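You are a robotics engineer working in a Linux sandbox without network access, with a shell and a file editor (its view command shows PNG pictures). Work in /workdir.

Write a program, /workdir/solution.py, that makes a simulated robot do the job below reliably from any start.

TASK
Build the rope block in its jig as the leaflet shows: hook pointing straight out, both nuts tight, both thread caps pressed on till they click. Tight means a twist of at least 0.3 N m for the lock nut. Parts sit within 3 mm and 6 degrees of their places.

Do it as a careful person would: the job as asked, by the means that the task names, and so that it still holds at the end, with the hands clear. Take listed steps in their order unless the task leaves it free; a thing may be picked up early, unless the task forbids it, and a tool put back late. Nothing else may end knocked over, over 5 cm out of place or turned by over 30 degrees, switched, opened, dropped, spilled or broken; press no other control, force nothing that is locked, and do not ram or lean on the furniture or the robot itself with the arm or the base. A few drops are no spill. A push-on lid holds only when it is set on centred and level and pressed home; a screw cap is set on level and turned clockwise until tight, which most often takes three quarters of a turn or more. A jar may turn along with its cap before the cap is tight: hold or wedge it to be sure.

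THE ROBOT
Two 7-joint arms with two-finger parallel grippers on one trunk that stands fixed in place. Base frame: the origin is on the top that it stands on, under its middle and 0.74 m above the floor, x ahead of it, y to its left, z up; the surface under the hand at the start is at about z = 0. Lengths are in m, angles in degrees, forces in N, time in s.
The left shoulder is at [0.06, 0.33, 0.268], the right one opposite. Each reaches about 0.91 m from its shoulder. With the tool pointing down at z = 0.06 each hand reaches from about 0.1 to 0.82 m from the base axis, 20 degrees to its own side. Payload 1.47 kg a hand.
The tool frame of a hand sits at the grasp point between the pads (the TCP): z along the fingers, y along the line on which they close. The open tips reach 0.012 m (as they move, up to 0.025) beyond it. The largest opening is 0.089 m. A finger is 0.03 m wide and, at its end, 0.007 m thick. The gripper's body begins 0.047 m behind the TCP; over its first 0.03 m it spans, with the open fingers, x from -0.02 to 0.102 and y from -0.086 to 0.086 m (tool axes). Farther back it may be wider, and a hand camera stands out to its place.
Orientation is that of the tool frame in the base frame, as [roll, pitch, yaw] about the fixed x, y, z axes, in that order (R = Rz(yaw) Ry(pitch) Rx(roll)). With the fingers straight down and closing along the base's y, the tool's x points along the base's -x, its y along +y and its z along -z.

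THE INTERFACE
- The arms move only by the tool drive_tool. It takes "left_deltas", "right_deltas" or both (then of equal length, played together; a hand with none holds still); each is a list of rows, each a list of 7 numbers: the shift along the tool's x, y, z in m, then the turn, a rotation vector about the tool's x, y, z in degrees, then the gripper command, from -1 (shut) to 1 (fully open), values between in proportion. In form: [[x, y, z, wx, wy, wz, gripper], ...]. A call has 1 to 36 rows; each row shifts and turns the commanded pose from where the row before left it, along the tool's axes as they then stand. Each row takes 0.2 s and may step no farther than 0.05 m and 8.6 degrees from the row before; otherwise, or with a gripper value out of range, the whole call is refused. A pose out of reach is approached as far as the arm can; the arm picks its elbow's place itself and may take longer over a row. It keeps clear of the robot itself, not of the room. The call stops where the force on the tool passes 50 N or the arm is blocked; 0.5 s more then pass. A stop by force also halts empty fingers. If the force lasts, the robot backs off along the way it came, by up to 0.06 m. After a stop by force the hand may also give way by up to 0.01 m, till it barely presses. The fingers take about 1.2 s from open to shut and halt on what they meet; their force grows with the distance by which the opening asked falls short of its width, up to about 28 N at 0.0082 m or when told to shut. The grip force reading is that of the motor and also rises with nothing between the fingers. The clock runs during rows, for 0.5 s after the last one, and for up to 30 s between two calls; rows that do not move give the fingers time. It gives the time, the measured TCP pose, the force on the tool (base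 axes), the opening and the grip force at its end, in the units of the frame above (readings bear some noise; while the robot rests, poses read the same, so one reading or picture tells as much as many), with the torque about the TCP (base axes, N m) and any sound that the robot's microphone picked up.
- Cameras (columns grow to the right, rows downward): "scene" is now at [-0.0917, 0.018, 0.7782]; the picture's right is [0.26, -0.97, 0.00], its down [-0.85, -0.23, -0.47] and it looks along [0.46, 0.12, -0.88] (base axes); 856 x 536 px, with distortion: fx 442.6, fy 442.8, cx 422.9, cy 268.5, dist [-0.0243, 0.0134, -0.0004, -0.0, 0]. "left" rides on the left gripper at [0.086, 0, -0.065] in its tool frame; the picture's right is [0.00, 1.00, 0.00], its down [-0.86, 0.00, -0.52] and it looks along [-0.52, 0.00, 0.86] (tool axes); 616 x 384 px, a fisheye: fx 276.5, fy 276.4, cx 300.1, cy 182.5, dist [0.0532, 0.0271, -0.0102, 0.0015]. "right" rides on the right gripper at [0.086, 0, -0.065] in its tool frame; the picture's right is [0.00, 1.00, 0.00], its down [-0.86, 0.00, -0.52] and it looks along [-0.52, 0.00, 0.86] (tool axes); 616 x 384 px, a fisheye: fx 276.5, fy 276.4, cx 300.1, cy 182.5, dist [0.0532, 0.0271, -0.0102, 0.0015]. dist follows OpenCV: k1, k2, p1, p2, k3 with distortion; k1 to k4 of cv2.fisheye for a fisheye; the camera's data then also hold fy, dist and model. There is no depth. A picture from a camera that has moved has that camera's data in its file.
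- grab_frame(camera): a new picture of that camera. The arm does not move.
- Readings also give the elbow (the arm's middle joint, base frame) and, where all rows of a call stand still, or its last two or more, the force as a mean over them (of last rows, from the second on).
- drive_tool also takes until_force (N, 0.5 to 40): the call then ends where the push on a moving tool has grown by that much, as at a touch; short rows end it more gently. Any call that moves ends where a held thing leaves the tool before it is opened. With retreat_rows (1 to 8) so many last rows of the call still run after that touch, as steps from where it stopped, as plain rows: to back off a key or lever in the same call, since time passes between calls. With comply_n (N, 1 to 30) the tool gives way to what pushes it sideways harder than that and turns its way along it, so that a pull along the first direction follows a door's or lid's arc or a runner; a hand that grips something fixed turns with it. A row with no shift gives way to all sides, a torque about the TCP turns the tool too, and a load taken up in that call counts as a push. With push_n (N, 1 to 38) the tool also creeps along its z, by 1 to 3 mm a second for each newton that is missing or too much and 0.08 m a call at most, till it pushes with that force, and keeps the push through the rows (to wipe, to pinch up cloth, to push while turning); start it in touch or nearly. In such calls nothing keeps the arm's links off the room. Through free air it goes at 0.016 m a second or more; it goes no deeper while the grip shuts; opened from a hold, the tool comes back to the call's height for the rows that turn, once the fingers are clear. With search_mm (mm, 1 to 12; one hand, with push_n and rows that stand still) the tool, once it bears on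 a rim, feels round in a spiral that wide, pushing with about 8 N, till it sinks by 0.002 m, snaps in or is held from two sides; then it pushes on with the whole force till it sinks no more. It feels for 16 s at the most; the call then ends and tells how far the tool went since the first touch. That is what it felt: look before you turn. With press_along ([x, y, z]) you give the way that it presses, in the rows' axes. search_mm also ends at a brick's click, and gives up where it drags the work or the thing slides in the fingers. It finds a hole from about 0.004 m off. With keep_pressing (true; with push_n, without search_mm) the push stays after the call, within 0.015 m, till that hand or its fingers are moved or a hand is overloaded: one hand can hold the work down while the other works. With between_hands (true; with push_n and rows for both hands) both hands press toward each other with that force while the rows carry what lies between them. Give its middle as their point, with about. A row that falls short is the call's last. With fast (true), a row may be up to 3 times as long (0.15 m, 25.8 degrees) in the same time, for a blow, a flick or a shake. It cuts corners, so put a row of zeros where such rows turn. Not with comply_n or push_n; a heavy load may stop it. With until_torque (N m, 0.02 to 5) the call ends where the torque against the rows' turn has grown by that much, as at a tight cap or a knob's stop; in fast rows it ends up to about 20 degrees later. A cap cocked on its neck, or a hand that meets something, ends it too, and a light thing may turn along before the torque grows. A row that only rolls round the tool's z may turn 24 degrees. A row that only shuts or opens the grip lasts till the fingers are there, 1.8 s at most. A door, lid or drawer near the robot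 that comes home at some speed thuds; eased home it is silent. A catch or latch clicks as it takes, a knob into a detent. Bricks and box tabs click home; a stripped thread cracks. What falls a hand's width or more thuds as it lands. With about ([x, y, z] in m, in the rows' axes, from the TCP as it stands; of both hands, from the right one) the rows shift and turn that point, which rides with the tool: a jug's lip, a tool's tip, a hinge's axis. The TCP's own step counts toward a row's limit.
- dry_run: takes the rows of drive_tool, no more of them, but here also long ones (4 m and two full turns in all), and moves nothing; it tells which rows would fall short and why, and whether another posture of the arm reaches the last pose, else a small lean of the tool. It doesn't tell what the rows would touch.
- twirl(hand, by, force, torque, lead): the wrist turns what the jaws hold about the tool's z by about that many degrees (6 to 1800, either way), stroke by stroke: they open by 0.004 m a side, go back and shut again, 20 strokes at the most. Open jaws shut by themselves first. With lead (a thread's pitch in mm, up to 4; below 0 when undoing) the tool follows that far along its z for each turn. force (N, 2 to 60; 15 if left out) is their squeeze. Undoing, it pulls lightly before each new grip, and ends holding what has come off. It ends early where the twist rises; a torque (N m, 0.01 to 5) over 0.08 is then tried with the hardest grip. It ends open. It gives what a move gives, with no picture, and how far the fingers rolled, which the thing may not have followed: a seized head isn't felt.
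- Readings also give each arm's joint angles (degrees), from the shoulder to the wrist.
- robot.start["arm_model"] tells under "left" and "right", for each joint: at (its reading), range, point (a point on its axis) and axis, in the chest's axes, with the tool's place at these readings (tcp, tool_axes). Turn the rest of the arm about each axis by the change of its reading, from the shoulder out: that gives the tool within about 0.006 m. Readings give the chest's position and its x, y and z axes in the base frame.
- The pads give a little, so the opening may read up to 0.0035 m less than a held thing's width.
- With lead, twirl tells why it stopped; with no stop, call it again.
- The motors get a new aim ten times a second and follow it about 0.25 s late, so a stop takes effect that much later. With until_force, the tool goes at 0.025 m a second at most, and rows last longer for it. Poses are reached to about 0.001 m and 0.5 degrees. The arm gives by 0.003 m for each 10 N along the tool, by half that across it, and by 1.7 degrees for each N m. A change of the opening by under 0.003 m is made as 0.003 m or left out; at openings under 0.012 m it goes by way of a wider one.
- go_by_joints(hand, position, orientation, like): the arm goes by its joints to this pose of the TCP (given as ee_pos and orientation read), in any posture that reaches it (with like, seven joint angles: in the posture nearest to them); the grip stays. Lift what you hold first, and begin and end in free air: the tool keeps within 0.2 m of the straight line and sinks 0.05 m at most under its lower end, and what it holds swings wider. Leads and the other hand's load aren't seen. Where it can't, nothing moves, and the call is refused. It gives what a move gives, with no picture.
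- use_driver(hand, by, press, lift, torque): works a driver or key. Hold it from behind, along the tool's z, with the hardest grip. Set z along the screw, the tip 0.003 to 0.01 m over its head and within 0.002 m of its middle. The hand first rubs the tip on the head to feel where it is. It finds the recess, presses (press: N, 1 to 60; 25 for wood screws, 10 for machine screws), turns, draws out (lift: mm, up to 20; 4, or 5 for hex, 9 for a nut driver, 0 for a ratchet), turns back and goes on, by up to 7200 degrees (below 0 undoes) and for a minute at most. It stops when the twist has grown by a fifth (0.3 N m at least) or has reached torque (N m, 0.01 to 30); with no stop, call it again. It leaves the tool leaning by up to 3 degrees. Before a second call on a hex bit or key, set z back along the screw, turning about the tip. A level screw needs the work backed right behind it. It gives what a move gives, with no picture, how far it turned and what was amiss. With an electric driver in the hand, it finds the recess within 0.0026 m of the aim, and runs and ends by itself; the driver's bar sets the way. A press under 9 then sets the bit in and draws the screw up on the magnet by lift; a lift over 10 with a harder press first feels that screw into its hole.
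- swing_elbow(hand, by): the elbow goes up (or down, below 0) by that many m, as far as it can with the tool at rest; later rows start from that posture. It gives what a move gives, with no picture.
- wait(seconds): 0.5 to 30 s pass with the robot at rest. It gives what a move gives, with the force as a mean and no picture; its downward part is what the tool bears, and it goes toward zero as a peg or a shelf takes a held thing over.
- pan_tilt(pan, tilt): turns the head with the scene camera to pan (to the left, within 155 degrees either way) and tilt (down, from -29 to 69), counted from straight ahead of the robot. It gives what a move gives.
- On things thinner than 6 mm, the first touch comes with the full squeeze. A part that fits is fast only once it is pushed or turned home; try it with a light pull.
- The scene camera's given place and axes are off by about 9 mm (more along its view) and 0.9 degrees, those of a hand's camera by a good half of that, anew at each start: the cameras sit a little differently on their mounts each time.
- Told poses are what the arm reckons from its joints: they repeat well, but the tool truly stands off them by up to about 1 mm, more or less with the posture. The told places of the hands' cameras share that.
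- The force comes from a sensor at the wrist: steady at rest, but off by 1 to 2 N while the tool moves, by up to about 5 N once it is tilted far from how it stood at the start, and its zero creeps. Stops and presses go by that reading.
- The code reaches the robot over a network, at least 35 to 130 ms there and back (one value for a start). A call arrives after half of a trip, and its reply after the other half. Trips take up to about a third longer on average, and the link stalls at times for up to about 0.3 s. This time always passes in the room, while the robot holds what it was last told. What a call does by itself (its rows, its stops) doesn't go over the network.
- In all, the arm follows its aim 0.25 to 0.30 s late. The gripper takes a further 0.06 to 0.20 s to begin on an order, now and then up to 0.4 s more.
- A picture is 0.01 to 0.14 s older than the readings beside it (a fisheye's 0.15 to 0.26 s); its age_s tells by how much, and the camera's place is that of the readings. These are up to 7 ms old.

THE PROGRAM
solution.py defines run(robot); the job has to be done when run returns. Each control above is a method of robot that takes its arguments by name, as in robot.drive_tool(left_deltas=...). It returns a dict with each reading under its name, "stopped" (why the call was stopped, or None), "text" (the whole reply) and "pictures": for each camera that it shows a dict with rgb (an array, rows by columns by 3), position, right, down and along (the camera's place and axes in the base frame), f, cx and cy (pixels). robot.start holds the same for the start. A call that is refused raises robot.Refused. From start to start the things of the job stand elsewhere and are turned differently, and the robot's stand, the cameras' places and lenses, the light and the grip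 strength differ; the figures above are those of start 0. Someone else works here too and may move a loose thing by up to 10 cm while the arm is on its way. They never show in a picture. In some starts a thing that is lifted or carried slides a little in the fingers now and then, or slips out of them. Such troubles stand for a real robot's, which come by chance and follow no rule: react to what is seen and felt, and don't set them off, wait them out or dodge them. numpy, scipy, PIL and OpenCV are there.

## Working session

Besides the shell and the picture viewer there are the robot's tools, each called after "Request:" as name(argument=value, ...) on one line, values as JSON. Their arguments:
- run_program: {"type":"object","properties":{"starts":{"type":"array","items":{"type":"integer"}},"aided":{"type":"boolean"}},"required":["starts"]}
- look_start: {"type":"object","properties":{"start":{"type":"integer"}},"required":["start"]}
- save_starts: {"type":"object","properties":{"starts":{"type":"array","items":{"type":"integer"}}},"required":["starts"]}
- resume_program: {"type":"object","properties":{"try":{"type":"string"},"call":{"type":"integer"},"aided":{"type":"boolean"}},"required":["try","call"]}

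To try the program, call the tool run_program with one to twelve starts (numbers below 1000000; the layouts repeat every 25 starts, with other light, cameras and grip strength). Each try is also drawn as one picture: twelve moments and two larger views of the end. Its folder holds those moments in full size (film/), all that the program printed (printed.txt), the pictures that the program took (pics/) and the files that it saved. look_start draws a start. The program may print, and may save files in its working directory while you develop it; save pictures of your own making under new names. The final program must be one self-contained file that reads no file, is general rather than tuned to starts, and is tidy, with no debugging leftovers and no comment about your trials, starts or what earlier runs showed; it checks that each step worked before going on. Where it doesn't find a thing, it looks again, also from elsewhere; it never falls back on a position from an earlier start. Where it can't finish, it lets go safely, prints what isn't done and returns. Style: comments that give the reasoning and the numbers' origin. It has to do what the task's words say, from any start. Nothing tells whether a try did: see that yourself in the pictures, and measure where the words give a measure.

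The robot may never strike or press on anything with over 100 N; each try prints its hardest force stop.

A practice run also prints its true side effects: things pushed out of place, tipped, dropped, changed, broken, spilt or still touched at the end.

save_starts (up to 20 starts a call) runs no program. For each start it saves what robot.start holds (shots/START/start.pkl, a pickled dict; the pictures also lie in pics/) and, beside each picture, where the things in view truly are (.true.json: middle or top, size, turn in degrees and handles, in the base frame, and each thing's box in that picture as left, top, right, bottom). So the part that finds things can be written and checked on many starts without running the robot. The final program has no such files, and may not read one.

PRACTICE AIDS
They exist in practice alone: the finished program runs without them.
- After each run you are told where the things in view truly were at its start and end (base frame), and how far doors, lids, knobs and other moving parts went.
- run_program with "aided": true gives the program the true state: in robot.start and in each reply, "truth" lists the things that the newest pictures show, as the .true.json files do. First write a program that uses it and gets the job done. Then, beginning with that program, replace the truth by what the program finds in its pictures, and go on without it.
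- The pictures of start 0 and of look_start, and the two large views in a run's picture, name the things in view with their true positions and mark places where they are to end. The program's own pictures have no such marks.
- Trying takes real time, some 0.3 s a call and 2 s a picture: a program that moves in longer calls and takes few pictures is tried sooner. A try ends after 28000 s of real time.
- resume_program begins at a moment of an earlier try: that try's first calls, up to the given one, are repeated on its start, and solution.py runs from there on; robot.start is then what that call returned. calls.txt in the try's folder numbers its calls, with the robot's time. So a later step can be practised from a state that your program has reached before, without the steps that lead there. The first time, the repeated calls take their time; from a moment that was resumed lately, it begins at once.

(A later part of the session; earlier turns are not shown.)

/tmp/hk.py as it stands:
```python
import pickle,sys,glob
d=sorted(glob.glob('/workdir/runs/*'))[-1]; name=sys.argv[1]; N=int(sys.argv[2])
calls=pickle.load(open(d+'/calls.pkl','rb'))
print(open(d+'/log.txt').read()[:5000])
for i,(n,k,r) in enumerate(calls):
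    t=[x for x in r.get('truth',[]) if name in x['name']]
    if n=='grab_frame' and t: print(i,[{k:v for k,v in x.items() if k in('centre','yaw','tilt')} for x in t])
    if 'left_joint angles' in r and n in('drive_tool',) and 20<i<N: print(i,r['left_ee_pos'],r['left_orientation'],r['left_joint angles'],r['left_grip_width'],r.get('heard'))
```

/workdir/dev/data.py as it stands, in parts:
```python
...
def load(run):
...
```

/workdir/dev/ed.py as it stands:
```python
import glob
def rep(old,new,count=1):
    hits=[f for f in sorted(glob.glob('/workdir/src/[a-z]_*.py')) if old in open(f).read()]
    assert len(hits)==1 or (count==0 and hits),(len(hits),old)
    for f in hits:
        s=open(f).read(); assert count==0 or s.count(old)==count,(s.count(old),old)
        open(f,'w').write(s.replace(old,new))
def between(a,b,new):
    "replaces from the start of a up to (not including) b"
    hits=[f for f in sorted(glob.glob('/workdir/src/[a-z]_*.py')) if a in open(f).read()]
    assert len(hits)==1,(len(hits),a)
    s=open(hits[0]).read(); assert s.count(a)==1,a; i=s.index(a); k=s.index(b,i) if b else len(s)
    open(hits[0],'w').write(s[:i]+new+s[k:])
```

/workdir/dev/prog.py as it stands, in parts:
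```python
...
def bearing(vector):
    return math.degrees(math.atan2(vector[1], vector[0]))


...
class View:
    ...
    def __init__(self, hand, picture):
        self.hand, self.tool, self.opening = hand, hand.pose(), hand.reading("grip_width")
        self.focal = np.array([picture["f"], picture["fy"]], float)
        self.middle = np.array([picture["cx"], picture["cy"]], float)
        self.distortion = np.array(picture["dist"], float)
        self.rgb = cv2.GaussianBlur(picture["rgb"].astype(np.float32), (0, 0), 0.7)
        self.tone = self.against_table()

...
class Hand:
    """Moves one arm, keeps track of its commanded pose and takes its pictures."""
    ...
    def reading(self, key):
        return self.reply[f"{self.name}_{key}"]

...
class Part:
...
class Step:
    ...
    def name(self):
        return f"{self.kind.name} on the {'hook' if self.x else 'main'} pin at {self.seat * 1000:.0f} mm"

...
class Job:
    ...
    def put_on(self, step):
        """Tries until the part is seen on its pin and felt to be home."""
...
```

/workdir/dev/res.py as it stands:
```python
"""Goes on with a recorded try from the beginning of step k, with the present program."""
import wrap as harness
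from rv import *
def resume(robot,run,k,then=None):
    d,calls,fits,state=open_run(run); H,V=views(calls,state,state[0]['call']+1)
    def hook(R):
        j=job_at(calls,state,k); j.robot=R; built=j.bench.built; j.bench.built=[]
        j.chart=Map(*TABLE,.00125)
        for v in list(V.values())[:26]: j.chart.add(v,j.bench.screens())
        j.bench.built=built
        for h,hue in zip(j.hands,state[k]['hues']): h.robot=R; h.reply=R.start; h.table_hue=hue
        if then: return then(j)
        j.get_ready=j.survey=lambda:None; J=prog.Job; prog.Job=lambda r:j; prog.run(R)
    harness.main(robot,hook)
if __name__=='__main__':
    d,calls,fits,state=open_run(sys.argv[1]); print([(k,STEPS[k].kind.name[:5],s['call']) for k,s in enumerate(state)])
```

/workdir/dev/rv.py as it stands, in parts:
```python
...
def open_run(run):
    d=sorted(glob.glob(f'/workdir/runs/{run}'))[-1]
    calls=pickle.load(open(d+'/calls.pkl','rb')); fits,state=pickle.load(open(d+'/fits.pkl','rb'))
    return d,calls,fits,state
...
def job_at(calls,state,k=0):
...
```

Request:
resume_program(try="045_start903", call=588, aided=true)

```text
start 903: the program ran to its end; ended at 872 s after 0 calls; force stops 0; side effects: none; picture: runs/046_start903/film.png
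truly, at the start (base frame, m): rope sheave middle [0.193, 0.187, 0.008], turned -73.0 degrees; rope sheave middle [0.342, 0.174, 0.008], turned -49.0 degrees; rope sheave middle [0.276, 0.413, 0.008], turned 90.0 degrees; divider plate middle [0.25, -0.223, 0.016], turned -90.0 degrees; black spacer middle [0.31, 0.289, 0.008], turned 28.0 degrees; divider plate middle [0.34, -0.223, 0.016], turned -90.0 degrees; black spacer middle [0.166, 0.265, 0.008], turned 38.0 degrees; top cheek plate middle [0.43, -0.223, 0.017], turned -90.0 degrees; brass hook bush middle [0.149, 0.414, 0.008], turned 71.0 degrees; lifting hook middle [0.45, 0.333, 0.008], turned -7.0 degrees; lock nut middle [0.447, 0.09, 0.006], turned 1.0 degrees; thread cap middle [0.495, 0.014, 0.008], turned 124.0 degrees; lock nut middle [0.324, -0.101, 0.006], turned 53.0 degrees; thread cap middle [0.391, 0.241, 0.008], turned 93.0 degrees; block leaflet middle [0.654, 0.003, 0.133], turned -95.0 degrees; pinned cheek plate middle [0.3, 0.054, 0.051], turned -90.0 degrees
truly, at the end (base frame, m): rope sheave middle [0.3, 0.071, 0.06], turned -116.0 degrees; rope sheave middle [0.3, 0.071, 0.02], turned -111.0 degrees; rope sheave middle [0.3, 0.071, 0.04], turned -12.0 degrees; divider plate middle [0.3, 0.056, 0.05], turned -88.0 degrees; divider plate middle [0.301, 0.056, 0.03], turned -88.0 degrees; black spacer middle [0.301, 0.026, 0.06], turned -21.0 degrees; top cheek plate middle [0.301, 0.056, 0.071], turned -89.0 degrees; brass hook bush middle [0.302, 0.025, 0.04], turned -21.0 degrees; lifting hook middle [0.301, -0.009, 0.04], turned -93.0 degrees; lock nut middle [0.562, 0.171, 0.006], turned 139.0 degrees; thread cap middle [0.495, 0.014, 0.008], turned 124.0 degrees; lock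 nut middle [0.324, -0.101, 0.006], turned 53.0 degrees; thread cap middle [0.385, 0.238, 0.008], turned 97.0 degrees; pinned cheek plate middle [0.3, 0.055, 0.051], turned -88.0 degrees; block leaflet middle [0.654, 0.003, 0.133], turned -95.0 degrees; blue box spanner middle [0.33, -0.35, 0.054], turned 0.0 degrees
t")]
                  ~~~~^^^^^^^^^^^^^
  File "/workdir/dev/prog.py", line 269, in __init__
    picture = robot.start["pictures"][name]
              ~~~~~~~~~~~~~~~~~~~~~~~^^^^^^
KeyError: 'right'
```

```bash
cd /workdir; d=$(ls -d runs/* | tail -1); grep -v "fit measure_" $d/log.txt | cut -c1-140 | head -120; python3 /tmp/hk.py nut 0 | grep "^[0-9]* \[{" | cut -c1-170 | awk '{k=$0; sub(/^[0-9]* /,"",k); if(k!=p)print; p=k}' | tail -50
```

```text
[0 872s] !! Traceback (most recent call last):
  File "/workdir/dev/wrap.py", line 77, in main
    try: (job_hook or prog.run)(R)
         ~~~~~~~~~~~~~~~~~~~~~~^^^
  File "/workdir/dev/res.py", line 12, in hook
    if then: return then(j)
                    ~~~~^^^
  File "solution.py", line 6, in then
    k=job_at(calls,state,5)
  File "/workdir/dev/rv.py", line 29, in job_at
    st=state[k]; j=Job(Fake(calls[0][2]))
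                   ~~~^^^^^^^^^^^^^^^^^^^
  File "/workdir/dev/prog.py", line 1356, in __init__
    self.hands = [Hand(robot, name) for name in ("left", "right")]
                  ~~~~^^^^^^^^^^^^^
  File "/workdir/dev/prog.py", line 269, in __init__
    picture = robot.start["pictures"][name]
              ~~~~~~~~~~~~~~~~~~~~~~~^^^^^^
KeyError: 'right'

cpu 2
```

```bash
cd /workdir; sed -i "s|    k=job_at(calls,state,5)|    k=job_at(open_run('042_start903')[1],state,5)|" solution.py; cat solution.py | head -8
```

```text
import sys; sys.path.insert(0,'/workdir/dev')
import res, prog
from rv import *
def then(j):
    d,calls,fits,state=open_run('045_start903'); st=state[5]
    k=job_at(open_run('042_start903')[1],state,5)
    j.steps,j.bench.built,j.bench.plate=k.steps,k.bench.built,k.bench.plate
    j.bench.loose=[p for p in k.bench.loose if p.kind is not NUT]+[Part(NUT,flat_pose((.324,-.101),0,53),2.0,tilt=180),Part(NUT,flat_pose((.562,.171),0,19),-3.0)]
```

Request:
resume_program(try="045_start903", call=588, aided=true)

```text
start 903: the program ran to its end; ended at 1285 s after 224 calls; force stops 0; side effects: none; picture: runs/047_start903/film.png
truly, at the start (base frame, m): rope sheave middle [0.193, 0.187, 0.008], turned -73.0 degrees; rope sheave middle [0.342, 0.174, 0.008], turned -49.0 degrees; rope sheave middle [0.276, 0.413, 0.008], turned 90.0 degrees; divider plate middle [0.25, -0.223, 0.016], turned -90.0 degrees; black spacer middle [0.31, 0.289, 0.008], turned 28.0 degrees; divider plate middle [0.34, -0.223, 0.016], turned -90.0 degrees; black spacer middle [0.166, 0.265, 0.008], turned 38.0 degrees; top cheek plate middle [0.43, -0.223, 0.017], turned -90.0 degrees; brass hook bush middle [0.149, 0.414, 0.008], turned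 71.0 degrees; lifting hook middle [0.45, 0.333, 0.008], turned -7.0 degrees; lock nut middle [0.447, 0.09, 0.006], turned 1.0 degrees; thread cap middle [0.495, 0.014, 0.008], turned 124.0 degrees; lock nut middle [0.324, -0.101, 0.006], turned 53.0 degrees; thread cap middle [0.391, 0.241, 0.008], turned 93.0 degrees; block leaflet middle [0.654, 0.003, 0.133], turned -95.0 degrees; pinned cheek plate middle [0.3, 0.054, 0.051], turned -90.0 degrees
truly, at the end (base frame, m): rope sheave middle [0.3, 0.071, 0.06], turned -120.0 degrees; rope sheave middle [0.3, 0.071, 0.02], turned -115.0 degrees; rope sheave middle [0.3, 0.071, 0.04], turned -17.0 degrees; divider plate middle [0.3, 0.056, 0.05], turned -93.0 degrees; black spacer middle [0.299, 0.025, 0.02], turned -50.0 degrees; divider plate middle [0.3, 0.056, 0.03], turned -93.0 degrees; black spacer middle [0.298, 0.026, 0.06], turned -25.0 degrees; top cheek plate middle [0.3, 0.056, 0.071], turned -93.0 degrees; lifting hook middle [0.3, -0.009, 0.04], turned -91.0 degrees; lock nut middle [0.3, 0.071, 0.081], turned 66.0 degrees; thread cap middle [0.495, 0.014, 0.008], turned 124.0 degrees; lock nut middle [0.288, -0.116, 0.009], turned -48.0 degrees; thread cap middle [0.385, 0.238, 0.008], turned 97.0 degrees; pinned cheek plate middle [0.3, 0.055, 0.051], turned -93.0 degrees; block leaflet middle [0.654, 0.003, 0.133], turned -95.0 degrees; blue box spanner middle [0.33, -0.35, 0.054], turned 0.0 degrees
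```

```bash
cd /workdir; d=$(ls -d runs/* | tail -1); grep -v "fit measure_" $d/log.txt | cut -c1-140 | head -120; python3 /tmp/hk.py nut 0 | grep "^[0-9]* \[{" | cut -c1-170 | awk '{k=$0; sub(/^[0-9]* /,"",k); if(k!=p)print; p=k}' | tail -50
```

```text
[0 872s] ===== lock nut on the main pin at 75 mm
[0 872s] choose lock nut [ 0.324 -0.101] TILT180 right [34, 40, 3, 43, -40]
[7 883s]    fit measure [-0.38  0.08] -0.0 q 1.0
[10 888s] lower -0.4 F[1.0, 0.5, 0.6] M[-0.11, 0.13, 0.1]
[11 890s] grip 16.9
[15 897s] lower 0.1 F[0.9, 0.4, 0.3] M[0.0, 0.09, -0.02]
[18 901s] set_down [ 0.29 -0.12  0.  ]
[18 901s] choose lock nut [ 0.29 -0.12] TILT180 right [31, 42, 3, -89, 28]
[25 910s]    fit measure [0.73 4.91] -30.9 q 0.25
[25 910s]    fit measure [1.2  4.51] 0.2 q 1.0
[33 924s]    fit measure [0.18 1.27] -0.2 q 1.0
[36 929s] lower 12.9 F[0.9, -0.3, 1.1] M[0.09, 0.13, 0.08]
[39 937s] drag lock nut [0.501 0.136 0.   ] True
[39 937s] choose lock nut [0.501 0.136] left [48, -24, 3, -47, 0]
[43 941s]    fit measure [-4.04  0.42] 10.0 q 0.05
[43 941s]    fit measure [-3.36  4.17] 30.1 q 0.07
[43 941s]    fit measure [1.49 0.94] 20.7 q 1.0
[43 941s] choose lock nut [0.551 0.164] right [70, 45, 3, 125, 0]
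[51 954s]    fit measure [ 0.24 -1.04] 0.2 q 1.0
[54 958s] lower 0.5 F[0.8, 0.5, 0.8] M[-0.05, 0.13, -0.01]
[55 959s] grip 16.9
[67 974s] lower 0.4 F[1.2, -0.2, 0.6] M[-0.02, 0.17, 0.0]
[72 979s] seated lock nut on the main pin at 75 mm True
[74 983s] lower 0.1 F[1.2, 0.2, 0.6] M[-0.01, 0.19, 0.0]
[77 1003s] lower 0.1 F[1.1, 0.1, 0.5] M[0.0, 0.17, 0.01]
[80 1022s] lower -0.2 F[0.9, 0.1, 0.6] M[0.0, 0.15, 0.0]
[83 1042s] lower 0.4 F[1.2, 0.2, 0.9] M[-0.01, 0.18, 0.0]
[85 1046s] grip 17.9
[110 1068s] twist 0.06
[113 1096s] lower 0.1 F[1.1, -0.1, 0.7] M[0.03, 0.16, 0.0]
[115 1099s] grip 19.5
[140 1123s] twist 0.05
[141 1125s] grip 19.2
[144 1129s] comes_off False
[147 1157s] lower -0.2 F[0.8, -0.1, 0.7] M[0.04, 0.13, 0.0]
[149 1160s] grip 19.2
[174 1184s] twist 0.07
[175 1185s] grip 19.2
[178 1189s] comes_off False
[181 1217s] lower 0.6 F[1.2, -0.1, 1.0] M[0.04, 0.18, 0.0]
[183 1220s] grip 17.9
[208 1242s] twist 0.07
[209 1244s] grip 16.9
[212 1247s] comes_off False
[215 1275s] lower -0.1 F[1.0, -0.1, 1.0] M[0.04, 0.16, 0.0]
[217 1278s] grip 19.5
[223 1284s] twist 0.43
#75 twirl 200.0 None 
#78 twirl 200.0 None 
#81 twirl 200.0 None 
#111 twirl 200.0 None 
#145 twirl 200.0 None 
#179 twirl 200.0 None 
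#213 twirl 200.0 None 
cpu 8
7 [{'centre': [0.562, 0.171, 0.006], 'yaw': 139.0, 'tilt': 0}, {'centre': [0.324, -0.101, 0.006], 'yaw': 53.0, 'tilt': 0}]
25 [{'centre': [0.562, 0.171, 0.006], 'yaw': 139.0, 'tilt': 0}, {'centre': [0.288, -0.116, 0.009], 'yaw': -48.0, 'tilt': 90}]
43 [{'centre': [0.551, 0.163, 0.006], 'yaw': 141.0, 'tilt': 0}, {'centre': [0.288, -0.116, 0.009], 'yaw': -48.0, 'tilt': 90}]
60 [{'centre': [0.361, 0.043, 0.141], 'yaw': 62.0, 'tilt': 0}, {'centre': [0.288, -0.116, 0.009], 'yaw': -48.0, 'tilt': 90}]
64 [{'centre': [0.241, 0.04, 0.141], 'yaw': 62.0, 'tilt': 0}, {'centre': [0.288, -0.116, 0.009], 'yaw': -48.0, 'tilt': 90}]
72 [{'centre': [0.3, 0.071, 0.09], 'yaw': 62.0, 'tilt': 0}, {'centre': [0.288, -0.116, 0.009], 'yaw': -48.0, 'tilt': 90}]
```

```bash
cd /workdir; ls runs | tail -3; wc -l runs/047_start903/calls.txt; sed -n '610,616p' runs/047_start903/calls.txt
```

```text
045_start903
046_start903
047_start903
812 runs/047_start903/calls.txt
610 906.5 s dry_run
611 908.7 s drive_tool
612 909.7 s wait
613 909.8 s grab_frame
614 912.2 s dry_run
615 914.4 s drive_tool
616 917.0 s go_by_joints
```

```bash
cd /workdir; cat > solution.py <<'EOF'
import sys; sys.path.insert(0,'/workdir/dev')
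import res, prog
from rv import *
def then(j):
    d,calls,fits,state=open_run('045_start903'); st=state[5]
    k=job_at(open_run('042_start903')[1],state,5)
    j.steps,j.bench.built,j.bench.plate=k.steps[:1],k.bench.built,k.bench.plate
    pose=open_run('047_start903')[2][2]['pose']
    j.bench.loose=[p for p in k.bench.loose if p.kind is not NUT]+[Part(NUT,pose,tilt=90)]
    ml=j.bench.may_lie; j.bench.may_lie=lambda p: ml(p) and math.dist(p.pose[0][:2],(.562,.171))>.02
    for h in j.hands: h.aim=h.pose(); h.opening=h.reading('grip_width')
    j.mover.active=j.hands[1]
    n=[0]; co=Job.comes_off
    def c2(j,*a):
        r=co(j,*a); n[0]+=r; return r
    Job.comes_off=c2; T=Hand.twirl
    Hand.twirl=lambda h,by,lead: T(h,by if n[0] else 120,lead)
    j.put_on(j.steps[0])
def run(robot): res.resume(robot,'042_start903',5,then)
EOF
cd dev; python3 - <<'EOF'
from rv import *
for f in open_run('047_start903')[2][:4]: print(f['pose'][0].round(4),round(bearing(f['pose'][1][:,0])),f['q'])
EOF
```

```text
[ 0.3237 -0.1013  0.    ] 53 1.0
[ 0.2872 -0.1159  0.    ] 12 0.2459016393442623
[ 0.2878 -0.1159  0.    ] 43 1.0
[0.5618 0.1723 0.    ] 19 1.0
```

Request:
resume_program(try="047_start903", call=613, aided=true)

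```text
start 903: the program ran to its end; ended at 1478 s after 265 calls; force stops 0; side effects: none; picture: runs/048_start903/film.png
truly, at the start (base frame, m): rope sheave middle [0.193, 0.187, 0.008], turned -73.0 degrees; rope sheave middle [0.342, 0.174, 0.008], turned -49.0 degrees; rope sheave middle [0.276, 0.413, 0.008], turned 90.0 degrees; divider plate middle [0.25, -0.223, 0.016], turned -90.0 degrees; black spacer middle [0.31, 0.289, 0.008], turned 28.0 degrees; divider plate middle [0.34, -0.223, 0.016], turned -90.0 degrees; black spacer middle [0.166, 0.265, 0.008], turned 38.0 degrees; top cheek plate middle [0.43, -0.223, 0.017], turned -90.0 degrees; brass hook bush middle [0.149, 0.414, 0.008], turned 71.0 degrees; lifting hook middle [0.45, 0.333, 0.008], turned -7.0 degrees; lock nut middle [0.447, 0.09, 0.006], turned 1.0 degrees; thread cap middle [0.495, 0.014, 0.008], turned 124.0 degrees; lock nut middle [0.324, -0.101, 0.006], turned 53.0 degrees; thread cap middle [0.391, 0.241, 0.008], turned 93.0 degrees; block leaflet middle [0.654, 0.003, 0.133], turned -95.0 degrees; pinned cheek plate middle [0.3, 0.054, 0.051], turned -90.0 degrees
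truly, at the end (base frame, m): rope sheave middle [0.301, 0.071, 0.06], turned -122.0 degrees; rope sheave middle [0.301, 0.07, 0.02], turned -116.0 degrees; rope sheave middle [0.301, 0.071, 0.04], turned -18.0 degrees; divider plate middle [0.3, 0.055, 0.05], turned -94.0 degrees; black spacer middle [0.298, 0.024, 0.02], turned -51.0 degrees; divider plate middle [0.3, 0.055, 0.03], turned -93.0 degrees; black spacer middle [0.298, 0.025, 0.06], turned -26.0 degrees; top cheek plate middle [0.3, 0.055, 0.071], turned -94.0 degrees; lifting hook middle [0.3, -0.009, 0.04], turned -90.0 degrees; lock nut middle [0.562, 0.171, 0.006], turned 139.0 degrees; thread cap middle [0.495, 0.014, 0.008], turned 124.0 degrees; lock nut middle [0.301, 0.071, 0.081], turned -116.0 degrees; thread cap middle [0.385, 0.238, 0.008], turned 97.0 degrees; pinned cheek plate middle [0.3, 0.055, 0.051], turned -93.0 degrees; block leaflet middle [0.654, 0.003, 0.133], turned -95.0 degrees; blue box spanner middle [0.33, -0.35, 0.054], turned 0.0 degrees
```

```bash
cd /workdir; d=$(ls -d runs/* | tail -1); grep -v "fit measure_" $d/log.txt | cut -c1-140 | head -120; python3 /tmp/hk.py nut 0 | grep "^[0-9]* \[{" | cut -c1-170 | awk '{k=$0; sub(/^[0-9]* /,"",k); if(k!=p)print; p=k}' | tail -30
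```

```text
[0 910s] ===== lock nut on the main pin at 75 mm
[7 921s]    fit measure [-0.47 -0.06] -0.1 q 0.39
[7 921s]    fit measure [0.11 0.15] -0.7 q 0.79
[10 925s] lower 18.1 F[1.0, 0.2, 1.5] M[-0.04, 0.17, 0.0]
[12 930s] drag lock nut [ 0.328 -0.116  0.   ] True
[16 933s]    fit measure [-10.32  11.6 ] -9.8 q 0.21
[16 933s]    fit measure [-8.18 12.61] -79.1 q 0.28
[16 933s]    fit measure [-0.38 -0.52] -20.1 q 0.36
[16 933s]    fit measure [ 1.59 -0.33] 42.2 q 0.77
[16 933s] drag lock nut [ 0.328 -0.116  0.   ] True
[20 937s]    fit measure [-0.14 -1.2 ] -34.0 q 0.36
[20 937s]    fit measure [ 0.28 -0.22] 0.3 q 0.82
[23 941s] lower 18.2 F[0.8, 0.2, 1.9] M[-0.04, 0.16, -0.01]
[25 946s] drag lock nut [ 0.334 -0.114  0.   ] True
[29 949s]    fit measure [-7.94 14.32] -30.7 q 0.52
[29 949s]    fit measure [-12.74  10.04] -60.2 q 0.45
[29 949s] drag lock nut [ 0.318 -0.109  0.   ] True
[29 949s] choose lock nut [ 0.318 -0.109] stray right [34, 41, 3, -119, 0]
[36 960s]    fit measure [-8.5  -0.95] 0.2 q 0.33
[36 960s]    fit measure [-8.92 -0.45] 31.1 q 0.98
[36 960s] choose lock nut [ 0.31  -0.111] TILT90 stray left [51, -61, 3, -77, 20]
[44 973s]    fit measure [3.02 0.12] -8.1 q 0.56
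[44 973s]    fit measure [ 1.44 -0.19] -0.1 q 0.85
[47 977s] lower 0.0 F[0.1, -0.6, 0.3] M[0.07, 0.04, 0.04]
[48 979s] grip 19.5
[52 987s] lower -0.4 F[-0.7, -0.8, 0.2] M[0.11, -0.06, 0.12]
[55 991s] set_down [ 0.41 -0.12  0.  ]
[55 991s] choose lock nut [ 0.41 -0.12] right [41, 31, 3, 7, 0]
[63 1002s]    fit measure [5.14 2.8 ] 13.0 q 1.0
[66 1007s] lower -1.0 F[1.2, -0.1, 0.8] M[0.03, 0.18, 0.0]
[67 1008s] grip 17.2
[79 1021s] lower 10.3 F[0.9, -0.3, 0.7] M[-0.01, 0.18, 0.0]
[82 1026s] feel_for_hole True
[84 1029s] lower 0.0 F[1.1, 0.1, 0.5] M[-0.02, 0.17, -0.01]
[89 1034s] seated lock nut on the main pin at 75 mm True
[91 1038s] lower -0.9 F[1.1, -0.1, 0.7] M[0.03, 0.16, 0.0]
[94 1049s] lower 0.1 F[0.9, 0.0, 0.6] M[0.01, 0.14, 0.0]
[97 1065s] lower 0.8 F[0.9, 0.2, 0.7] M[-0.02, 0.14, 0.0]
[100 1087s] lower -0.3 F[1.0, 0.0, 0.5] M[0.01, 0.16, 0.0]
[102 1094s] grip 17.2
[127 1116s] twist 0.01
[130 1140s] lower 0.3 F[1.0, 0.2, 0.6] M[0.0, 0.15, 0.01]
[132 1147s] grip 17.2
[157 1168s] twist 0.00
[158 1170s] grip 16.9
[159 1177s] comes_off True
[161 1178s] climb [47, 59, 18, -144, 0]
[164 1185s] lower 2.1 F[0.8, -0.2, 0.9] M[0.05, 0.12, 0.0]
[168 1190s] set_down [ 0.41 -0.09  0.  ]
[168 1190s] choose lock nut [ 0.41 -0.09] TILT180 right [43, 34, 3, -59, 28]
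[172 1194s]    fit measure [0.59 0.03] -0.1 q 1.0
[175 1198s] lower -0.2 F[0.9, 0.1, 1.1] M[-0.03, 0.05, 0.04]
[176 1200s] grip 16.9
[180 1208s] lower 0.0 F[1.0, 0.1, 0.7] M[-0.07, 0.18, 0.08]
[183 1212s] set_down [0.47 0.09 0.  ]
[183 1212s] choose lock nut [0.47 0.09] TILT180 left [48, -31, 3, -73, 28]
[191 1223s]    fit measure [-15.   0.] 0.0 q 0.0
[191 1223s]    fit measure [-15.   0.] -90.0 q 0.0
[191 1223s]    fit measure [ 0.91 -7.11] 1.8 q 0.33
[191 1223s]    fit measure [ 1.88 -5.72] 0.7 q 1.0
[191 1223s] choose lock nut [0.465 0.093] TILT90 left [47, -30, 3, 77, 20]
[198 1234s]    fit measure [1.33 0.49] -0.0 q 1.0
[198 1234s]    fit measure [1.33 0.24] 0.2 q 0.3
[198 1234s]    fit measure [-0.05 -0.17] -0.2 q 0.8
[201 1238s] lower 0.5 F[0.3, -0.2, 0.1] M[0.04, 0.05, 0.0]
[202 1240s] grip 19.5
[206 1248s] lower 0.3 F[-0.6, -0.5, -0.3] M[0.05, -0.07, 0.08]
[209 1252s] set_down [ 0.47 -0.06  0.  ]
[209 1252s] choose lock nut [ 0.47 -0.06] right [49, 33, 3, 13, 0]
[217 1265s]    fit measure [-0.32 -1.79] 0.0 q 0.94
[217 1265s]    fit measure [ 6.61 -0.83] 19.3 q 1.0
[220 1269s] lower -0.5 F[0.9, 0.0, 1.0] M[0.02, 0.14, 0.0]
[221 1271s] grip 16.9
[233 1283s] lower 10.8 F[0.8, -0.5, 1.2] M[0.05, 0.16, 0.0]
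[238 1291s] feel_for_hole True
[240 1295s] lower -0.6 F[0.7, -0.6, 0.9] M[-0.01, 0.17, 0.0]
[245 1299s] seated lock nut on the main pin at 75 mm True
[247 1304s] lower -0.4 F[0.9, 0.0, 0.8] M[0.02, 0.16, 0.0]
[250 1347s] lower 0.4 F[1.0, -0.2, 1.0] M[0.05, 0.16, 0.0]
[253 1398s] lower 0.4 F[0.9, -0.3, 0.7] M[0.06, 0.13, 0.0]
[256 1466s] lower -0.1 F[1.1, -0.3, 0.4] M[0.07, 0.17, 0.0]
[258 1470s] grip 17.7
[264 1476s] twist 0.33
#92 twirl 120.0 None 
#95 twirl 120.0 None 
#98 twirl 120.0 None 
#128 twirl 120.0 None 
#248 twirl 720.0 None 
#251 twirl 720.0 None 
#254 twirl 668.0 None the twist at the wrist rose to the torque asked for
cpu 13
7 [{'centre': [0.562, 0.171, 0.006], 'yaw': 139.0, 'tilt': 0}, {'centre': [0.288, -0.116, 0.009], 'yaw': -48.0, 'tilt': 90}]
16 [{'centre': [0.562, 0.171, 0.006], 'yaw': 139.0, 'tilt': 0}, {'centre': [0.294, -0.114, 0.009], 'yaw': -48.0, 'tilt': 90}]
29 [{'centre': [0.562, 0.171, 0.006], 'yaw': 139.0, 'tilt': 0}, {'centre': [0.31, -0.111, 0.009], 'yaw': -47.0, 'tilt': 90}]
63 [{'centre': [0.562, 0.171, 0.006], 'yaw': 139.0, 'tilt': 0}, {'centre': [0.405, -0.118, 0.006], 'yaw': 23.0, 'tilt': 180}]
72 [{'centre': [0.562, 0.171, 0.006], 'yaw': 139.0, 'tilt': 0}, {'centre': [0.361, 0.043, 0.141], 'yaw': 62.0, 'tilt': 180}]
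76 [{'centre': [0.562, 0.171, 0.006], 'yaw': 139.0, 'tilt': 0}, {'centre': [0.241, 0.041, 0.141], 'yaw': 62.0, 'tilt': 180}]
89 [{'centre': [0.562, 0.171, 0.006], 'yaw': 139.0, 'tilt': 0}, {'centre': [0.3, 0.072, 0.08], 'yaw': 59.0, 'tilt': 180}]
172 [{'centre': [0.562, 0.171, 0.006], 'yaw': 139.0, 'tilt': 0}, {'centre': [0.411, -0.09, 0.006], 'yaw': -176.0, 'tilt': 180}]
191 [{'centre': [0.562, 0.171, 0.006], 'yaw': 139.0, 'tilt': 0}, {'centre': [0.465, 0.092, 0.009], 'yaw': -44.0, 'tilt': 90}]
217 [{'centre': [0.562, 0.171, 0.006], 'yaw': 139.0, 'tilt': 0}, {'centre': [0.466, -0.055, 0.006], 'yaw': -145.0, 'tilt': 0}]
226 [{'centre': [0.562, 0.171, 0.006], 'yaw': 139.0, 'tilt': 0}, {'centre': [0.361, 0.043, 0.141], 'yaw': -118.0, 'tilt': 0}]
230 [{'centre': [0.562, 0.171, 0.006], 'yaw': 139.0, 'tilt': 0}, {'centre': [0.241, 0.04, 0.141], 'yaw': -118.0, 'tilt': 0}]
245 [{'centre': [0.562, 0.171, 0.006], 'yaw': 139.0, 'tilt': 0}, {'centre': [0.3, 0.071, 0.09], 'yaw': -118.0, 'tilt': 0}]
```

```bash
cd /workdir; cat dev/mk.py; python3 dev/mk.py final; wc solution.py; head -40 solution.py; python3 - <<'EOF'
import ast,re,collections
s=open('/workdir/solution.py').read(); t=ast.parse(s)
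names=collections.Counter()
for n in ast.walk(t):
    if isinstance(n,ast.Name) and isinstance(n.ctx,ast.Load): names[n.id]+=1
    if isinstance(n,ast.Attribute) and isinstance(n.ctx,ast.Load): names[n.attr]+=1
for n in ast.walk(t):
    if isinstance(n,(ast.FunctionDef,ast.ClassDef)) and not names[n.name] and not n.name.startswith('__'): print('unused def',n.name)
    if isinstance(n,ast.Attribute) and isinstance(n.ctx,ast.Store) and not names[n.attr]: print('unused attr',n.attr)
    if isinstance(n,(ast.Import,ast.ImportFrom)):
        for a in n.names:
            if not names[(a.asname or a.name)]: print('unused import',a.name)
    if isinstance(n,ast.FunctionDef):
        loads={x.id for x in ast.walk(n) if isinstance(x,ast.Name) and isinstance(x.ctx,ast.Load)}
        st={x.id for x in ast.walk(n) if isinstance(x,ast.Name) and isinstance(x.ctx,ast.Store)}|{a.arg for a in n.args.args}
        u=[x for x in st-loads if not x.startswith('_') and x!='self']
        if u: print('unused in',n.name,u)
for n in t.body:
    if isinstance(n,ast.Assign):
        for x in ast.walk(n):
            if isinstance(x,ast.Name) and isinstance(x.ctx,ast.Store) and not names[x.id]: print('unused const',x.id)
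print([i+1 for i,l in enumerate(s.split('\n')) if len(l)>120])
EOF
```

```text
import glob,sys
src=''.join(open(f).read() for f in sorted(glob.glob('/workdir/src/[a-z]_*.py')))
open('/workdir/dev/prog.py','w').write(src)
if len(sys.argv)>1 and sys.argv[1]=='final': open('/workdir/solution.py','w').write(src)
  2101  12971 108071 solution.py
import contextlib
import copy
import functools
import itertools
import math
from dataclasses import dataclass

import cv2
import numpy as np
from scipy.ndimage import map_coordinates
from scipy.optimize import least_squares
from scipy.spatial.transform import Rotation


class Trouble(Exception):
    """A step did not work out; the message says what was seen or felt."""


class Stuck(Exception):
    """The job cannot be finished, and another try would not help."""


# --------------------------------------------------------------------------
# Frames. A pose is a pair (place, axes) of a 3-vector and a 3 x 3 matrix.
# --------------------------------------------------------------------------

UP = np.array([0.0, 0.0, 1.0])


def wrap(angle, period=360.0):
    return (angle + period / 2) % period - period / 2


def heading(angle):
    return np.array([math.cos(math.radians(angle)), math.sin(math.radians(angle))])


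def bearing(vector):
    return math.degrees(math.atan2(vector[1], vector[0]))

unused import map_coordinates
unused def run
[]
```

```bash
cd /workdir; cat > /tmp/e9.py <<'EOF'
import sys; sys.path.insert(0,'/workdir/dev')
from ed import *
rep('''from scipy.ndimage import map_coordinates
''','')
rep('''import contextlib
import copy
''','''"""Builds the rope block in its jig, in the leaflet's order.

The hand cameras map the table from above and are then calibrated on the jig's pinned plate.
Each part is found by its colours, measured by its edges from close by, gripped, measured again
in the fingers and lowered over its pin by feel. A picture then has to show it there. The nuts
are run down and tightened with the fingers, the caps pressed on until they click. A part that
has moved, slipped or toppled is sought anew and, if need be, turned the right way up.

Lengths are in metres, angles in degrees and forces in newtons.
"""

import contextlib
import copy
''')
EOF
python3 /tmp/e9.py; python3 dev/mk.py; cd dev; timeout 500 python3 - <<'EOF'
import glob,pickle,os
for d in sorted(glob.glob('/workdir/runs/03[0-9]*')+glob.glob('/workdir/runs/042*')):
    if not os.path.exists(d+'/calls.pkl') or 'is built' not in open(d+'/log.txt').read(): continue
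    calls=pickle.load(open(d+'/calls.pkl','rb')); last={}; first={}
    for n,k,r in calls:
        for t in r.get('truth',[]):
            last[t['name']]=t; first.setdefault(t['name'],t)
    if not last: continue
    h=[v for k,v in last.items() if 'lifting' in k][0]; p=[v for k,v in last.items() if 'pinned' in k][0]; p0=[v for k,v in first.items() if 'pinned' in k][0]
    print(d[-12:],'hook-jig',h['yaw']-p0['yaw'],'hook-plate',h['yaw']-p['yaw'],end=' | ')
EOF
```

```text
030_start403 hook-jig -1.0 hook-plate 2.0 | 030_start405 hook-jig -2.0 hook-plate 1.0 | 030_start409 hook-jig -2.0 hook-plate 1.0 | 030_start414 hook-jig -3.0 hook-plate 0.0 | 030_start418 hook-jig -2.0 hook-plate 1.0 | 034_start501 hook-jig -3.0 hook-plate 0.0 | 034_start502 hook-jig -3.0 hook-plate 0.0 | 034_start505 hook-jig -3.0 hook-plate 0.0 | 034_start506 hook-jig -2.0 hook-plate 1.0 | 034_start508 hook-jig -2.0 hook-plate 1.0 | 034_start517 hook-jig -2.0 hook-plate 1.0 | 034_start518 hook-jig -2.0 hook-plate 1.0 | 038_start500 hook-jig -2.0 hook-plate 1.0 | 038_start507 hook-jig -3.0 hook-plate 0.0 | 038_start702 hook-jig -2.0 hook-plate 1.0 | 038_start703 hook-jig -3.0 hook-plate 0.0 | 038_start709 hook-jig 0.0 hook-plate 3.0 | 038_start710 hook-jig -2.0 hook-plate 1.0 | 038_start715 hook-jig -2.0 hook-plate 1.0 | 038_start724 hook-jig -2.0 hook-plate 1.0 | 042_start905 hook-jig -2.0 hook-plate 1.0 | 
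```

```bash
cd /workdir; python3 dev/mk.py final; python3 -c "import ast;ast.parse(open('solution.py').read())"; cp solution.py dev/cand_049.py; ls dev/faults.txt 2>&1
```

```text
ls: cannot access 'dev/faults.txt': No such file or directory
```

Request:
run_program(starts=[1102,1119,1120,1117,1116], aided=false)

```text
start 1102: the program ran to its end; ended at 1244 s after 654 calls; force stops 0; side effects: none; picture: runs/049_start1102/film.png
truly, at the start (base frame, m): rope sheave middle [0.643, -0.2, 0.008], turned -50.0 degrees; rope sheave middle [0.828, -0.218, 0.008], turned -59.0 degrees; rope sheave middle [0.833, 0.028, 0.008], turned 112.0 degrees; divider plate middle [0.277, 0.05, 0.016], turned 180.0 degrees; black spacer middle [0.418, -0.129, 0.008], turned 42.0 degrees; divider plate middle [0.277, -0.04, 0.016], turned 180.0 degrees; black spacer middle [0.676, 0.163, 0.008], turned -25.0 degrees; top cheek plate middle [0.272, -0.131, 0.017], turned -178.0 degrees; brass hook bush middle [0.596, -0.095, 0.008], turned -149.0 degrees; lifting hook middle [0.569, 0.171, 0.008], turned 168.0 degrees; lock nut middle [0.755, -0.095, 0.006], turned 175.0 degrees; thread cap middle [0.565, 0.101, 0.008], turned -3.0 degrees; lock nut middle [0.637, -0.104, 0.006], turned -100.0 degrees; thread cap middle [0.346, -0.161, 0.008], turned 168.0 degrees; block leaflet middle [0.469, -0.369, 0.133], turned 178.0 degrees; pinned cheek plate middle [0.554, 0.0, 0.051], turned 180.0 degrees
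truly, at the end (base frame, m): rope sheave middle [0.571, 0.0, 0.02], turned -68.0 degrees; rope sheave middle [0.571, -0.001, 0.04], turned -47.0 degrees; rope sheave middle [0.571, -0.001, 0.06], turned 122.0 degrees; divider plate middle [0.555, 0.0, 0.05], turned 176.0 degrees; black spacer middle [0.525, 0.002, 0.02], turned 19.0 degrees; divider plate middle [0.555, 0.0, 0.03], turned 176.0 degrees; black spacer middle [0.525, 0.002, 0.06], turned -13.0 degrees; top cheek plate middle [0.555, 0.0, 0.071], turned 177.0 degrees; lifting hook middle [0.492, 0.002, 0.04], turned 178.0 degrees; lock nut middle [0.525, 0.002, 0.08], turned 134.0 degrees; thread cap middle [0.571, -0.001, 0.096], turned -70.0 degrees; lock nut middle [0.571, -0.001, 0.081], turned 157.0 degrees; thread cap middle [0.525, 0.002, 0.096], turned -105.0 degrees; block leaflet middle [0.469, -0.369, 0.133], turned 178.0 degrees
The rope block is built.

start 1119: the program ran to its end; ended at 580 s after 393 calls; force stops 1, the hardest at 53 N; side effects: none; picture: runs/049_start1119/film.png
truly, at the start (base frame, m): rope sheave middle [0.28, 0.417, 0.008], turned 75.0 degrees; rope sheave middle [0.134, 0.112, 0.008], turned -157.0 degrees; rope sheave middle [0.319, 0.295, 0.008], turned 153.0 degrees; divider plate middle [0.2, -0.273, 0.016], turned -90.0 degrees; black spacer middle [0.338, 0.078, 0.008], turned 48.0 degrees; divider plate middle [0.29, -0.273, 0.016], turned -90.0 degrees; black spacer middle [0.152, 0.256, 0.008], turned 96.0 degrees; top cheek plate middle [0.38, -0.273, 0.017], turned -90.0 degrees; brass hook bush middle [0.485, 0.099, 0.008], turned 142.0 degrees; lifting hook middle [0.453, 0.192, 0.008], turned -51.0 degrees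; lock nut middle [0.236, -0.163, 0.006], turned -50.0 degrees; thread cap middle [0.445, 0.008, 0.008], turned -2.0 degrees; lock nut middle [0.321, -0.131, 0.006], turned -65.0 degrees; thread cap middle [0.328, 0.01, 0.008], turned 43.0 degrees; block leaflet middle [0.621, 0.07, 0.133], turned -89.0 degrees; pinned cheek plate middle [0.25, 0.004, 0.051], turned -90.0 degrees
truly, at the end (base frame, m): rope sheave middle [0.28, 0.417, 0.008], turned 75.0 degrees; rope sheave middle [0.251, 0.019, 0.02], turned -171.0 degrees; rope sheave middle [0.251, 0.019, 0.04], turned 78.0 degrees; divider plate middle [0.251, 0.003, 0.065], turned -90.0 degrees; black spacer middle [0.251, -0.027, 0.02], turned -19.0 degrees; divider plate middle [0.251, 0.003, 0.03], turned -90.0 degrees; black spacer middle [0.152, 0.256, 0.008], turned 96.0 degrees; top cheek plate middle [0.38, -0.273, 0.017], turned -90.0 degrees; brass hook bush middle [0.251, -0.027, 0.04], turned -159.0 degrees; lifting hook middle [0.25, -0.06, 0.04], turned -94.0 degrees; lock nut middle [0.236, -0.163, 0.006], turned -50.0 degrees; thread cap middle [0.445, 0.008, 0.008], turned -2.0 degrees; lock nut middle [0.321, -0.131, 0.006], turned -65.0 degrees; thread cap middle [0.328, 0.01, 0.008], turned 43.0 degrees; blue box spanner middle [0.28, -0.4, 0.054], turned 0.0 degrees
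hook on the hook pin at 32 mm: the fingers missed the hook, ending 22 mm apart
hook on the hook pin at 32 mm: the fingers missed the hook, ending 22 mm apart
Stopped: the right arm did not arrive: stopped in row 2 (right hand): the held thing left the tool; the commanded pose is now the measured one. Not done: divider plate on the main pin at 48 mm and the 7 steps after it.

start 1120: the program ran to its end; ended at 1258 s after 673 calls; force stops 0; side effects: none; picture: runs/049_start1120/film.png
truly, at the start (base frame, m): rope sheave middle [0.418, 0.306, 0.008], turned -105.0 degrees; rope sheave middle [0.169, 0.034, 0.008], turned -93.0 degrees; rope sheave middle [0.309, 0.221, 0.008], turned -136.0 degrees; divider plate middle [0.25, -0.323, 0.016], turned -90.0 degrees; black spacer middle [0.392, -0.249, 0.008], turned 163.0 degrees; divider plate middle [0.349, -0.327, 0.016], turned -90.0 degrees; black spacer middle [0.447, 0.139, 0.008], turned 81.0 degrees; top cheek plate middle [0.43, -0.323, 0.017], turned -90.0 degrees; brass hook bush middle [0.406, -0.043, 0.008], turned 85.0 degrees; lifting hook middle [0.481, -0.011, 0.008], turned 81.0 degrees; lock nut middle [0.229, 0.123, 0.006], turned 82.0 degrees; thread cap middle [0.423, -0.144, 0.008], turned 74.0 degrees; lock nut middle [0.376, -0.36, 0.006], turned 24.0 degrees; thread cap middle [0.372, 0.031, 0.008], turned -24.0 degrees; pinned cheek plate middle [0.3, -0.046, 0.051], turned -90.0 degrees; blue box spanner middle [0.33, -0.45, 0.054], turned 0.0 degrees
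truly, at the end (base frame, m): rope sheave middle [0.3, -0.03, 0.02], turned 166.0 degrees; rope sheave middle [0.301, -0.03, 0.04], turned -110.0 degrees; rope sheave middle [0.301, -0.03, 0.06], turned 161.0 degrees; divider plate middle [0.301, -0.045, 0.05], turned -93.0 degrees; black spacer middle [0.299, -0.075, 0.06], turned 155.0 degrees; divider plate middle [0.3, -0.045, 0.03], turned -93.0 degrees; black spacer middle [0.299, -0.075, 0.02], turned 23.0 degrees; top cheek plate middle [0.301, -0.045, 0.071], turned -93.0 degrees; lifting hook middle [0.298, -0.11, 0.04], turned -93.0 degrees; lock nut middle [0.301, -0.03, 0.081], turned 5.0 degrees; thread cap middle [0.301, -0.03, 0.096], turned 146.0 degrees; lock nut middle [0.299, -0.076, 0.08], turned 103.0 degrees; thread cap middle [0.299, -0.076, 0.096], turned -149.0 degrees; blue box spanner middle [0.33, -0.45, 0.054], turned 0.0 degrees; pinned cheek plate middle [0.3, -0.046, 0.051], turned -93.0 degrees
thread cap on the main pin at 88 mm: the fingers missed the thread cap, ending 0 mm apart
The rope block is built.

start 1117: the program ran to its end; ended at 1363 s after 721 calls; force stops 0; side effects: none; picture: runs/049_start1117/film.png
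truly, at the start (base frame, m): rope sheave middle [0.205, 0.475, 0.008], turned -19.0 degrees; rope sheave middle [0.122, 0.0, 0.008], turned 82.0 degrees; rope sheave middle [0.097, 0.188, 0.008], turned -135.0 degrees; divider plate middle [0.2, -0.273, 0.016], turned -90.0 degrees; black spacer middle [0.162, 0.322, 0.008], turned 91.0 degrees; divider plate middle [0.29, -0.273, 0.016], turned -90.0 degrees; black spacer middle [0.269, 0.194, 0.008], turned 39.0 degrees; top cheek plate middle [0.38, -0.273, 0.017], turned -90.0 degrees; brass hook bush middle [0.357, 0.115, 0.008], turned 151.0 degrees; lifting hook middle [0.404, 0.23, 0.008], turned 3.0 degrees; lock nut middle [0.471, 0.348, 0.006], turned 34.0 degrees; thread cap middle [0.238, -0.157, 0.008], turned 163.0 degrees; lock nut middle [0.219, 0.196, 0.006], turned -103.0 degrees; thread cap middle [0.388, 0.163, 0.008], turned 103.0 degrees; block leaflet middle [0.583, -0.053, 0.133], turned -93.0 degrees; pinned cheek plate middle [0.25, 0.004, 0.051], turned -90.0 degrees
truly, at the end (base frame, m): rope sheave middle [0.251, 0.02, 0.04], turned -156.0 degrees; rope sheave middle [0.251, 0.02, 0.02], turned 139.0 degrees; rope sheave middle [0.251, 0.02, 0.06], turned -152.0 degrees; divider plate middle [0.25, 0.004, 0.05], turned -93.0 degrees; black spacer middle [0.249, -0.026, 0.06], turned 4.0 degrees; divider plate middle [0.251, 0.005, 0.03], turned -93.0 degrees; black spacer middle [0.249, -0.026, 0.02], turned -30.0 degrees; top cheek plate middle [0.251, 0.004, 0.071], turned -93.0 degrees; lifting hook middle [0.25, -0.061, 0.04], turned -92.0 degrees; lock nut middle [0.251, 0.02, 0.081], turned -57.0 degrees; thread cap middle [0.249, -0.026, 0.096], turned -156.0 degrees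; lock nut middle [0.249, -0.026, 0.08], turned 164.0 degrees; thread cap middle [0.251, 0.02, 0.096], turned 36.0 degrees; blue box spanner middle [0.28, -0.4, 0.054], turned 0.0 degrees; block leaflet middle [0.583, -0.053, 0.133], turned -93.0 degrees
sheave on the main pin at 52 mm: the right arm cannot get there
top plate on the main pin at 68 mm: the right arm did not arrive: stopped in row 3 (right hand): the held thing left the tool; the commanded pose is now the measured one
The rope block is built.

start 1116: the program ran to its end; ended at 1143 s after 630 calls; force stops 0; side effects: none; picture: runs/049_start1116/film.png
truly, at the start (base frame, m): rope sheave middle [0.497, -0.116, 0.008], turned -147.0 degrees; rope sheave middle [0.237, 0.1, 0.008], turned 128.0 degrees; rope sheave middle [0.156, -0.257, 0.008], turned -130.0 degrees; divider plate middle [0.725, -0.061, 0.016], turned 1.0 degrees; black spacer middle [0.467, -0.185, 0.008], turned -95.0 degrees; divider plate middle [0.725, 0.047, 0.016], turned -2.0 degrees; black spacer middle [0.316, 0.067, 0.008], turned -63.0 degrees; top cheek plate middle [0.725, 0.128, 0.017], turned -3.0 degrees; brass hook bush middle [0.305, -0.139, 0.008], turned 87.0 degrees; lifting hook middle [0.065, 0.115, 0.008], turned 136.0 degrees; lock nut middle [0.393, 0.136, 0.006], turned 91.0 degrees; thread cap middle [0.258, -0.027, 0.008], turned 75.0 degrees; lock nut middle [0.161, 0.253, 0.006], turned -150.0 degrees; thread cap middle [0.62, 0.025, 0.008], turned 176.0 degrees; pinned cheek plate middle [0.446, 0.0, 0.051], turned 0.0 degrees; block leaflet middle [0.508, 0.336, 0.133], turned -4.0 degrees
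truly, at the end (base frame, m): rope sheave middle [0.431, 0.001, 0.02], turned 180.0 degrees; rope sheave middle [0.431, 0.001, 0.04], turned 50.0 degrees; rope sheave middle [0.431, 0.001, 0.06], turned -177.0 degrees; divider plate middle [0.447, 0.0, 0.03], turned -3.0 degrees; black spacer middle [0.477, -0.002, 0.02], turned -119.0 degrees; divider plate middle [0.447, 0.0, 0.05], turned -3.0 degrees; black spacer middle [0.477, -0.001, 0.06], turned -124.0 degrees; top cheek plate middle [0.447, 0.0, 0.071], turned -3.0 degrees; lifting hook middle [0.511, -0.003, 0.04], turned -3.0 degrees; lock nut middle [0.431, 0.001, 0.081], turned 34.0 degrees; thread cap middle [0.258, -0.027, 0.008], turned 75.0 degrees; lock nut middle [0.08, 0.221, 0.006], turned -141.0 degrees; thread cap middle [0.62, 0.025, 0.008], turned 176.0 degrees
divider plate on the main pin at 48 mm: the left arm did not arrive: stopped in row 2 (left hand): the held thing left the tool; the commanded pose is now the measured one
lock nut on the main pin at 75 mm: there is no clear way for the lock nut
lock nut on the hook pin at 75 mm: the left arm cannot get there
lock nut on the hook pin at 75 mm: the left arm cannot get there
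lock nut on the hook pin at 75 mm: the left arm cannot get there
lock nut on the hook pin at 75 mm: the fingers missed the lock nut, ending 0 mm apart
lock nut on the hook pin at 75 mm: the left arm cannot get there
lock nut on the hook pin at 75 mm: the left arm did not arrive: stopped (left hand): the arm was blocked; the commanded pose is now the measured one
Stopped: no lock nut is to be seen. Not done: lock nut on the hook pin at 75 mm and the 2 steps after it.
```

```bash
cd /workdir; ls runs/049_start1119 runs/049_start1119/pics | head -30; wc -l runs/049_start1119/calls.txt runs/049_start1116/calls.txt; tail -45 runs/049_start1119/calls.txt | tr '\n' ';'; ls runs/049_start1119/pics | tail -20
```

```text
runs/049_start1119:
calls.txt
film
film.png
pics
printed.txt
solution.py

runs/049_start1119/pics:
000_left.json
000_left.png
000_right.json
000_right.png
000_scene.json
000_scene.png
012_left.json
012_left.png
015_left.json
015_left.png
019_left.json
019_left.png
023_left.json
023_left.png
027_left.json
027_left.png
030_left.json
030_left.png
035_right.json
035_right.png
039_right.json
  393 runs/049_start1119/calls.txt
  627 runs/049_start1116/calls.txt
 1020 total
349 513.8 s drive_tool;350 513.9 s dry_run;351 516.7 s drive_tool;352 517.8 s wait;353 517.8 s grab_frame;354 517.9 s dry_run;355 519.7 s drive_tool;356 520.7 s wait;357 520.8 s grab_frame;358 522.9 s drive_tool;359 524.7 s drive_tool;360 528.2 s drive_tool;361 529.8 s drive_tool;362 530.6 s drive_tool;363 532.1 s drive_tool;364 533.7 s drive_tool;365 534.4 s drive_tool;366 535.4 s drive_tool;367 537.0 s drive_tool;368 538.6 s drive_tool;369 539.4 s drive_tool;370 540.5 s drive_tool;371 542.0 s drive_tool;372 543.6 s drive_tool;373 545.4 s drive_tool;374 546.2 s drive_tool;375 548.6 s drive_tool;376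 550.0 s drive_tool;377 551.3 s drive_tool;378 551.4 s dry_run;379 553.6 s drive_tool;380 556.9 s drive_tool;381 559.5 s drive_tool;382 560.6 s drive_tool;383 563.2 s drive_tool;384 564.5 s drive_tool;385 567.0 s drive_tool;386 568.5 s drive_tool;387 572.4 s drive_tool;388 573.3 s drive_tool;389 574.7 s drive_tool;390 575.6 s drive_tool;391 575.7 s dry_run;392 577.9 s drive_tool;393 579.8 s go_by_joints;315_left.json
315_left.png
327_left.json
327_left.png
338_left.json
338_left.png
347_left.json
347_left.png
351_left.json
351_left.png
369_left.json
369_left.png
378_right.json
378_right.png
387_right.json
387_right.png
397_right.json
397_right.png
401_right.json
401_right.png
```

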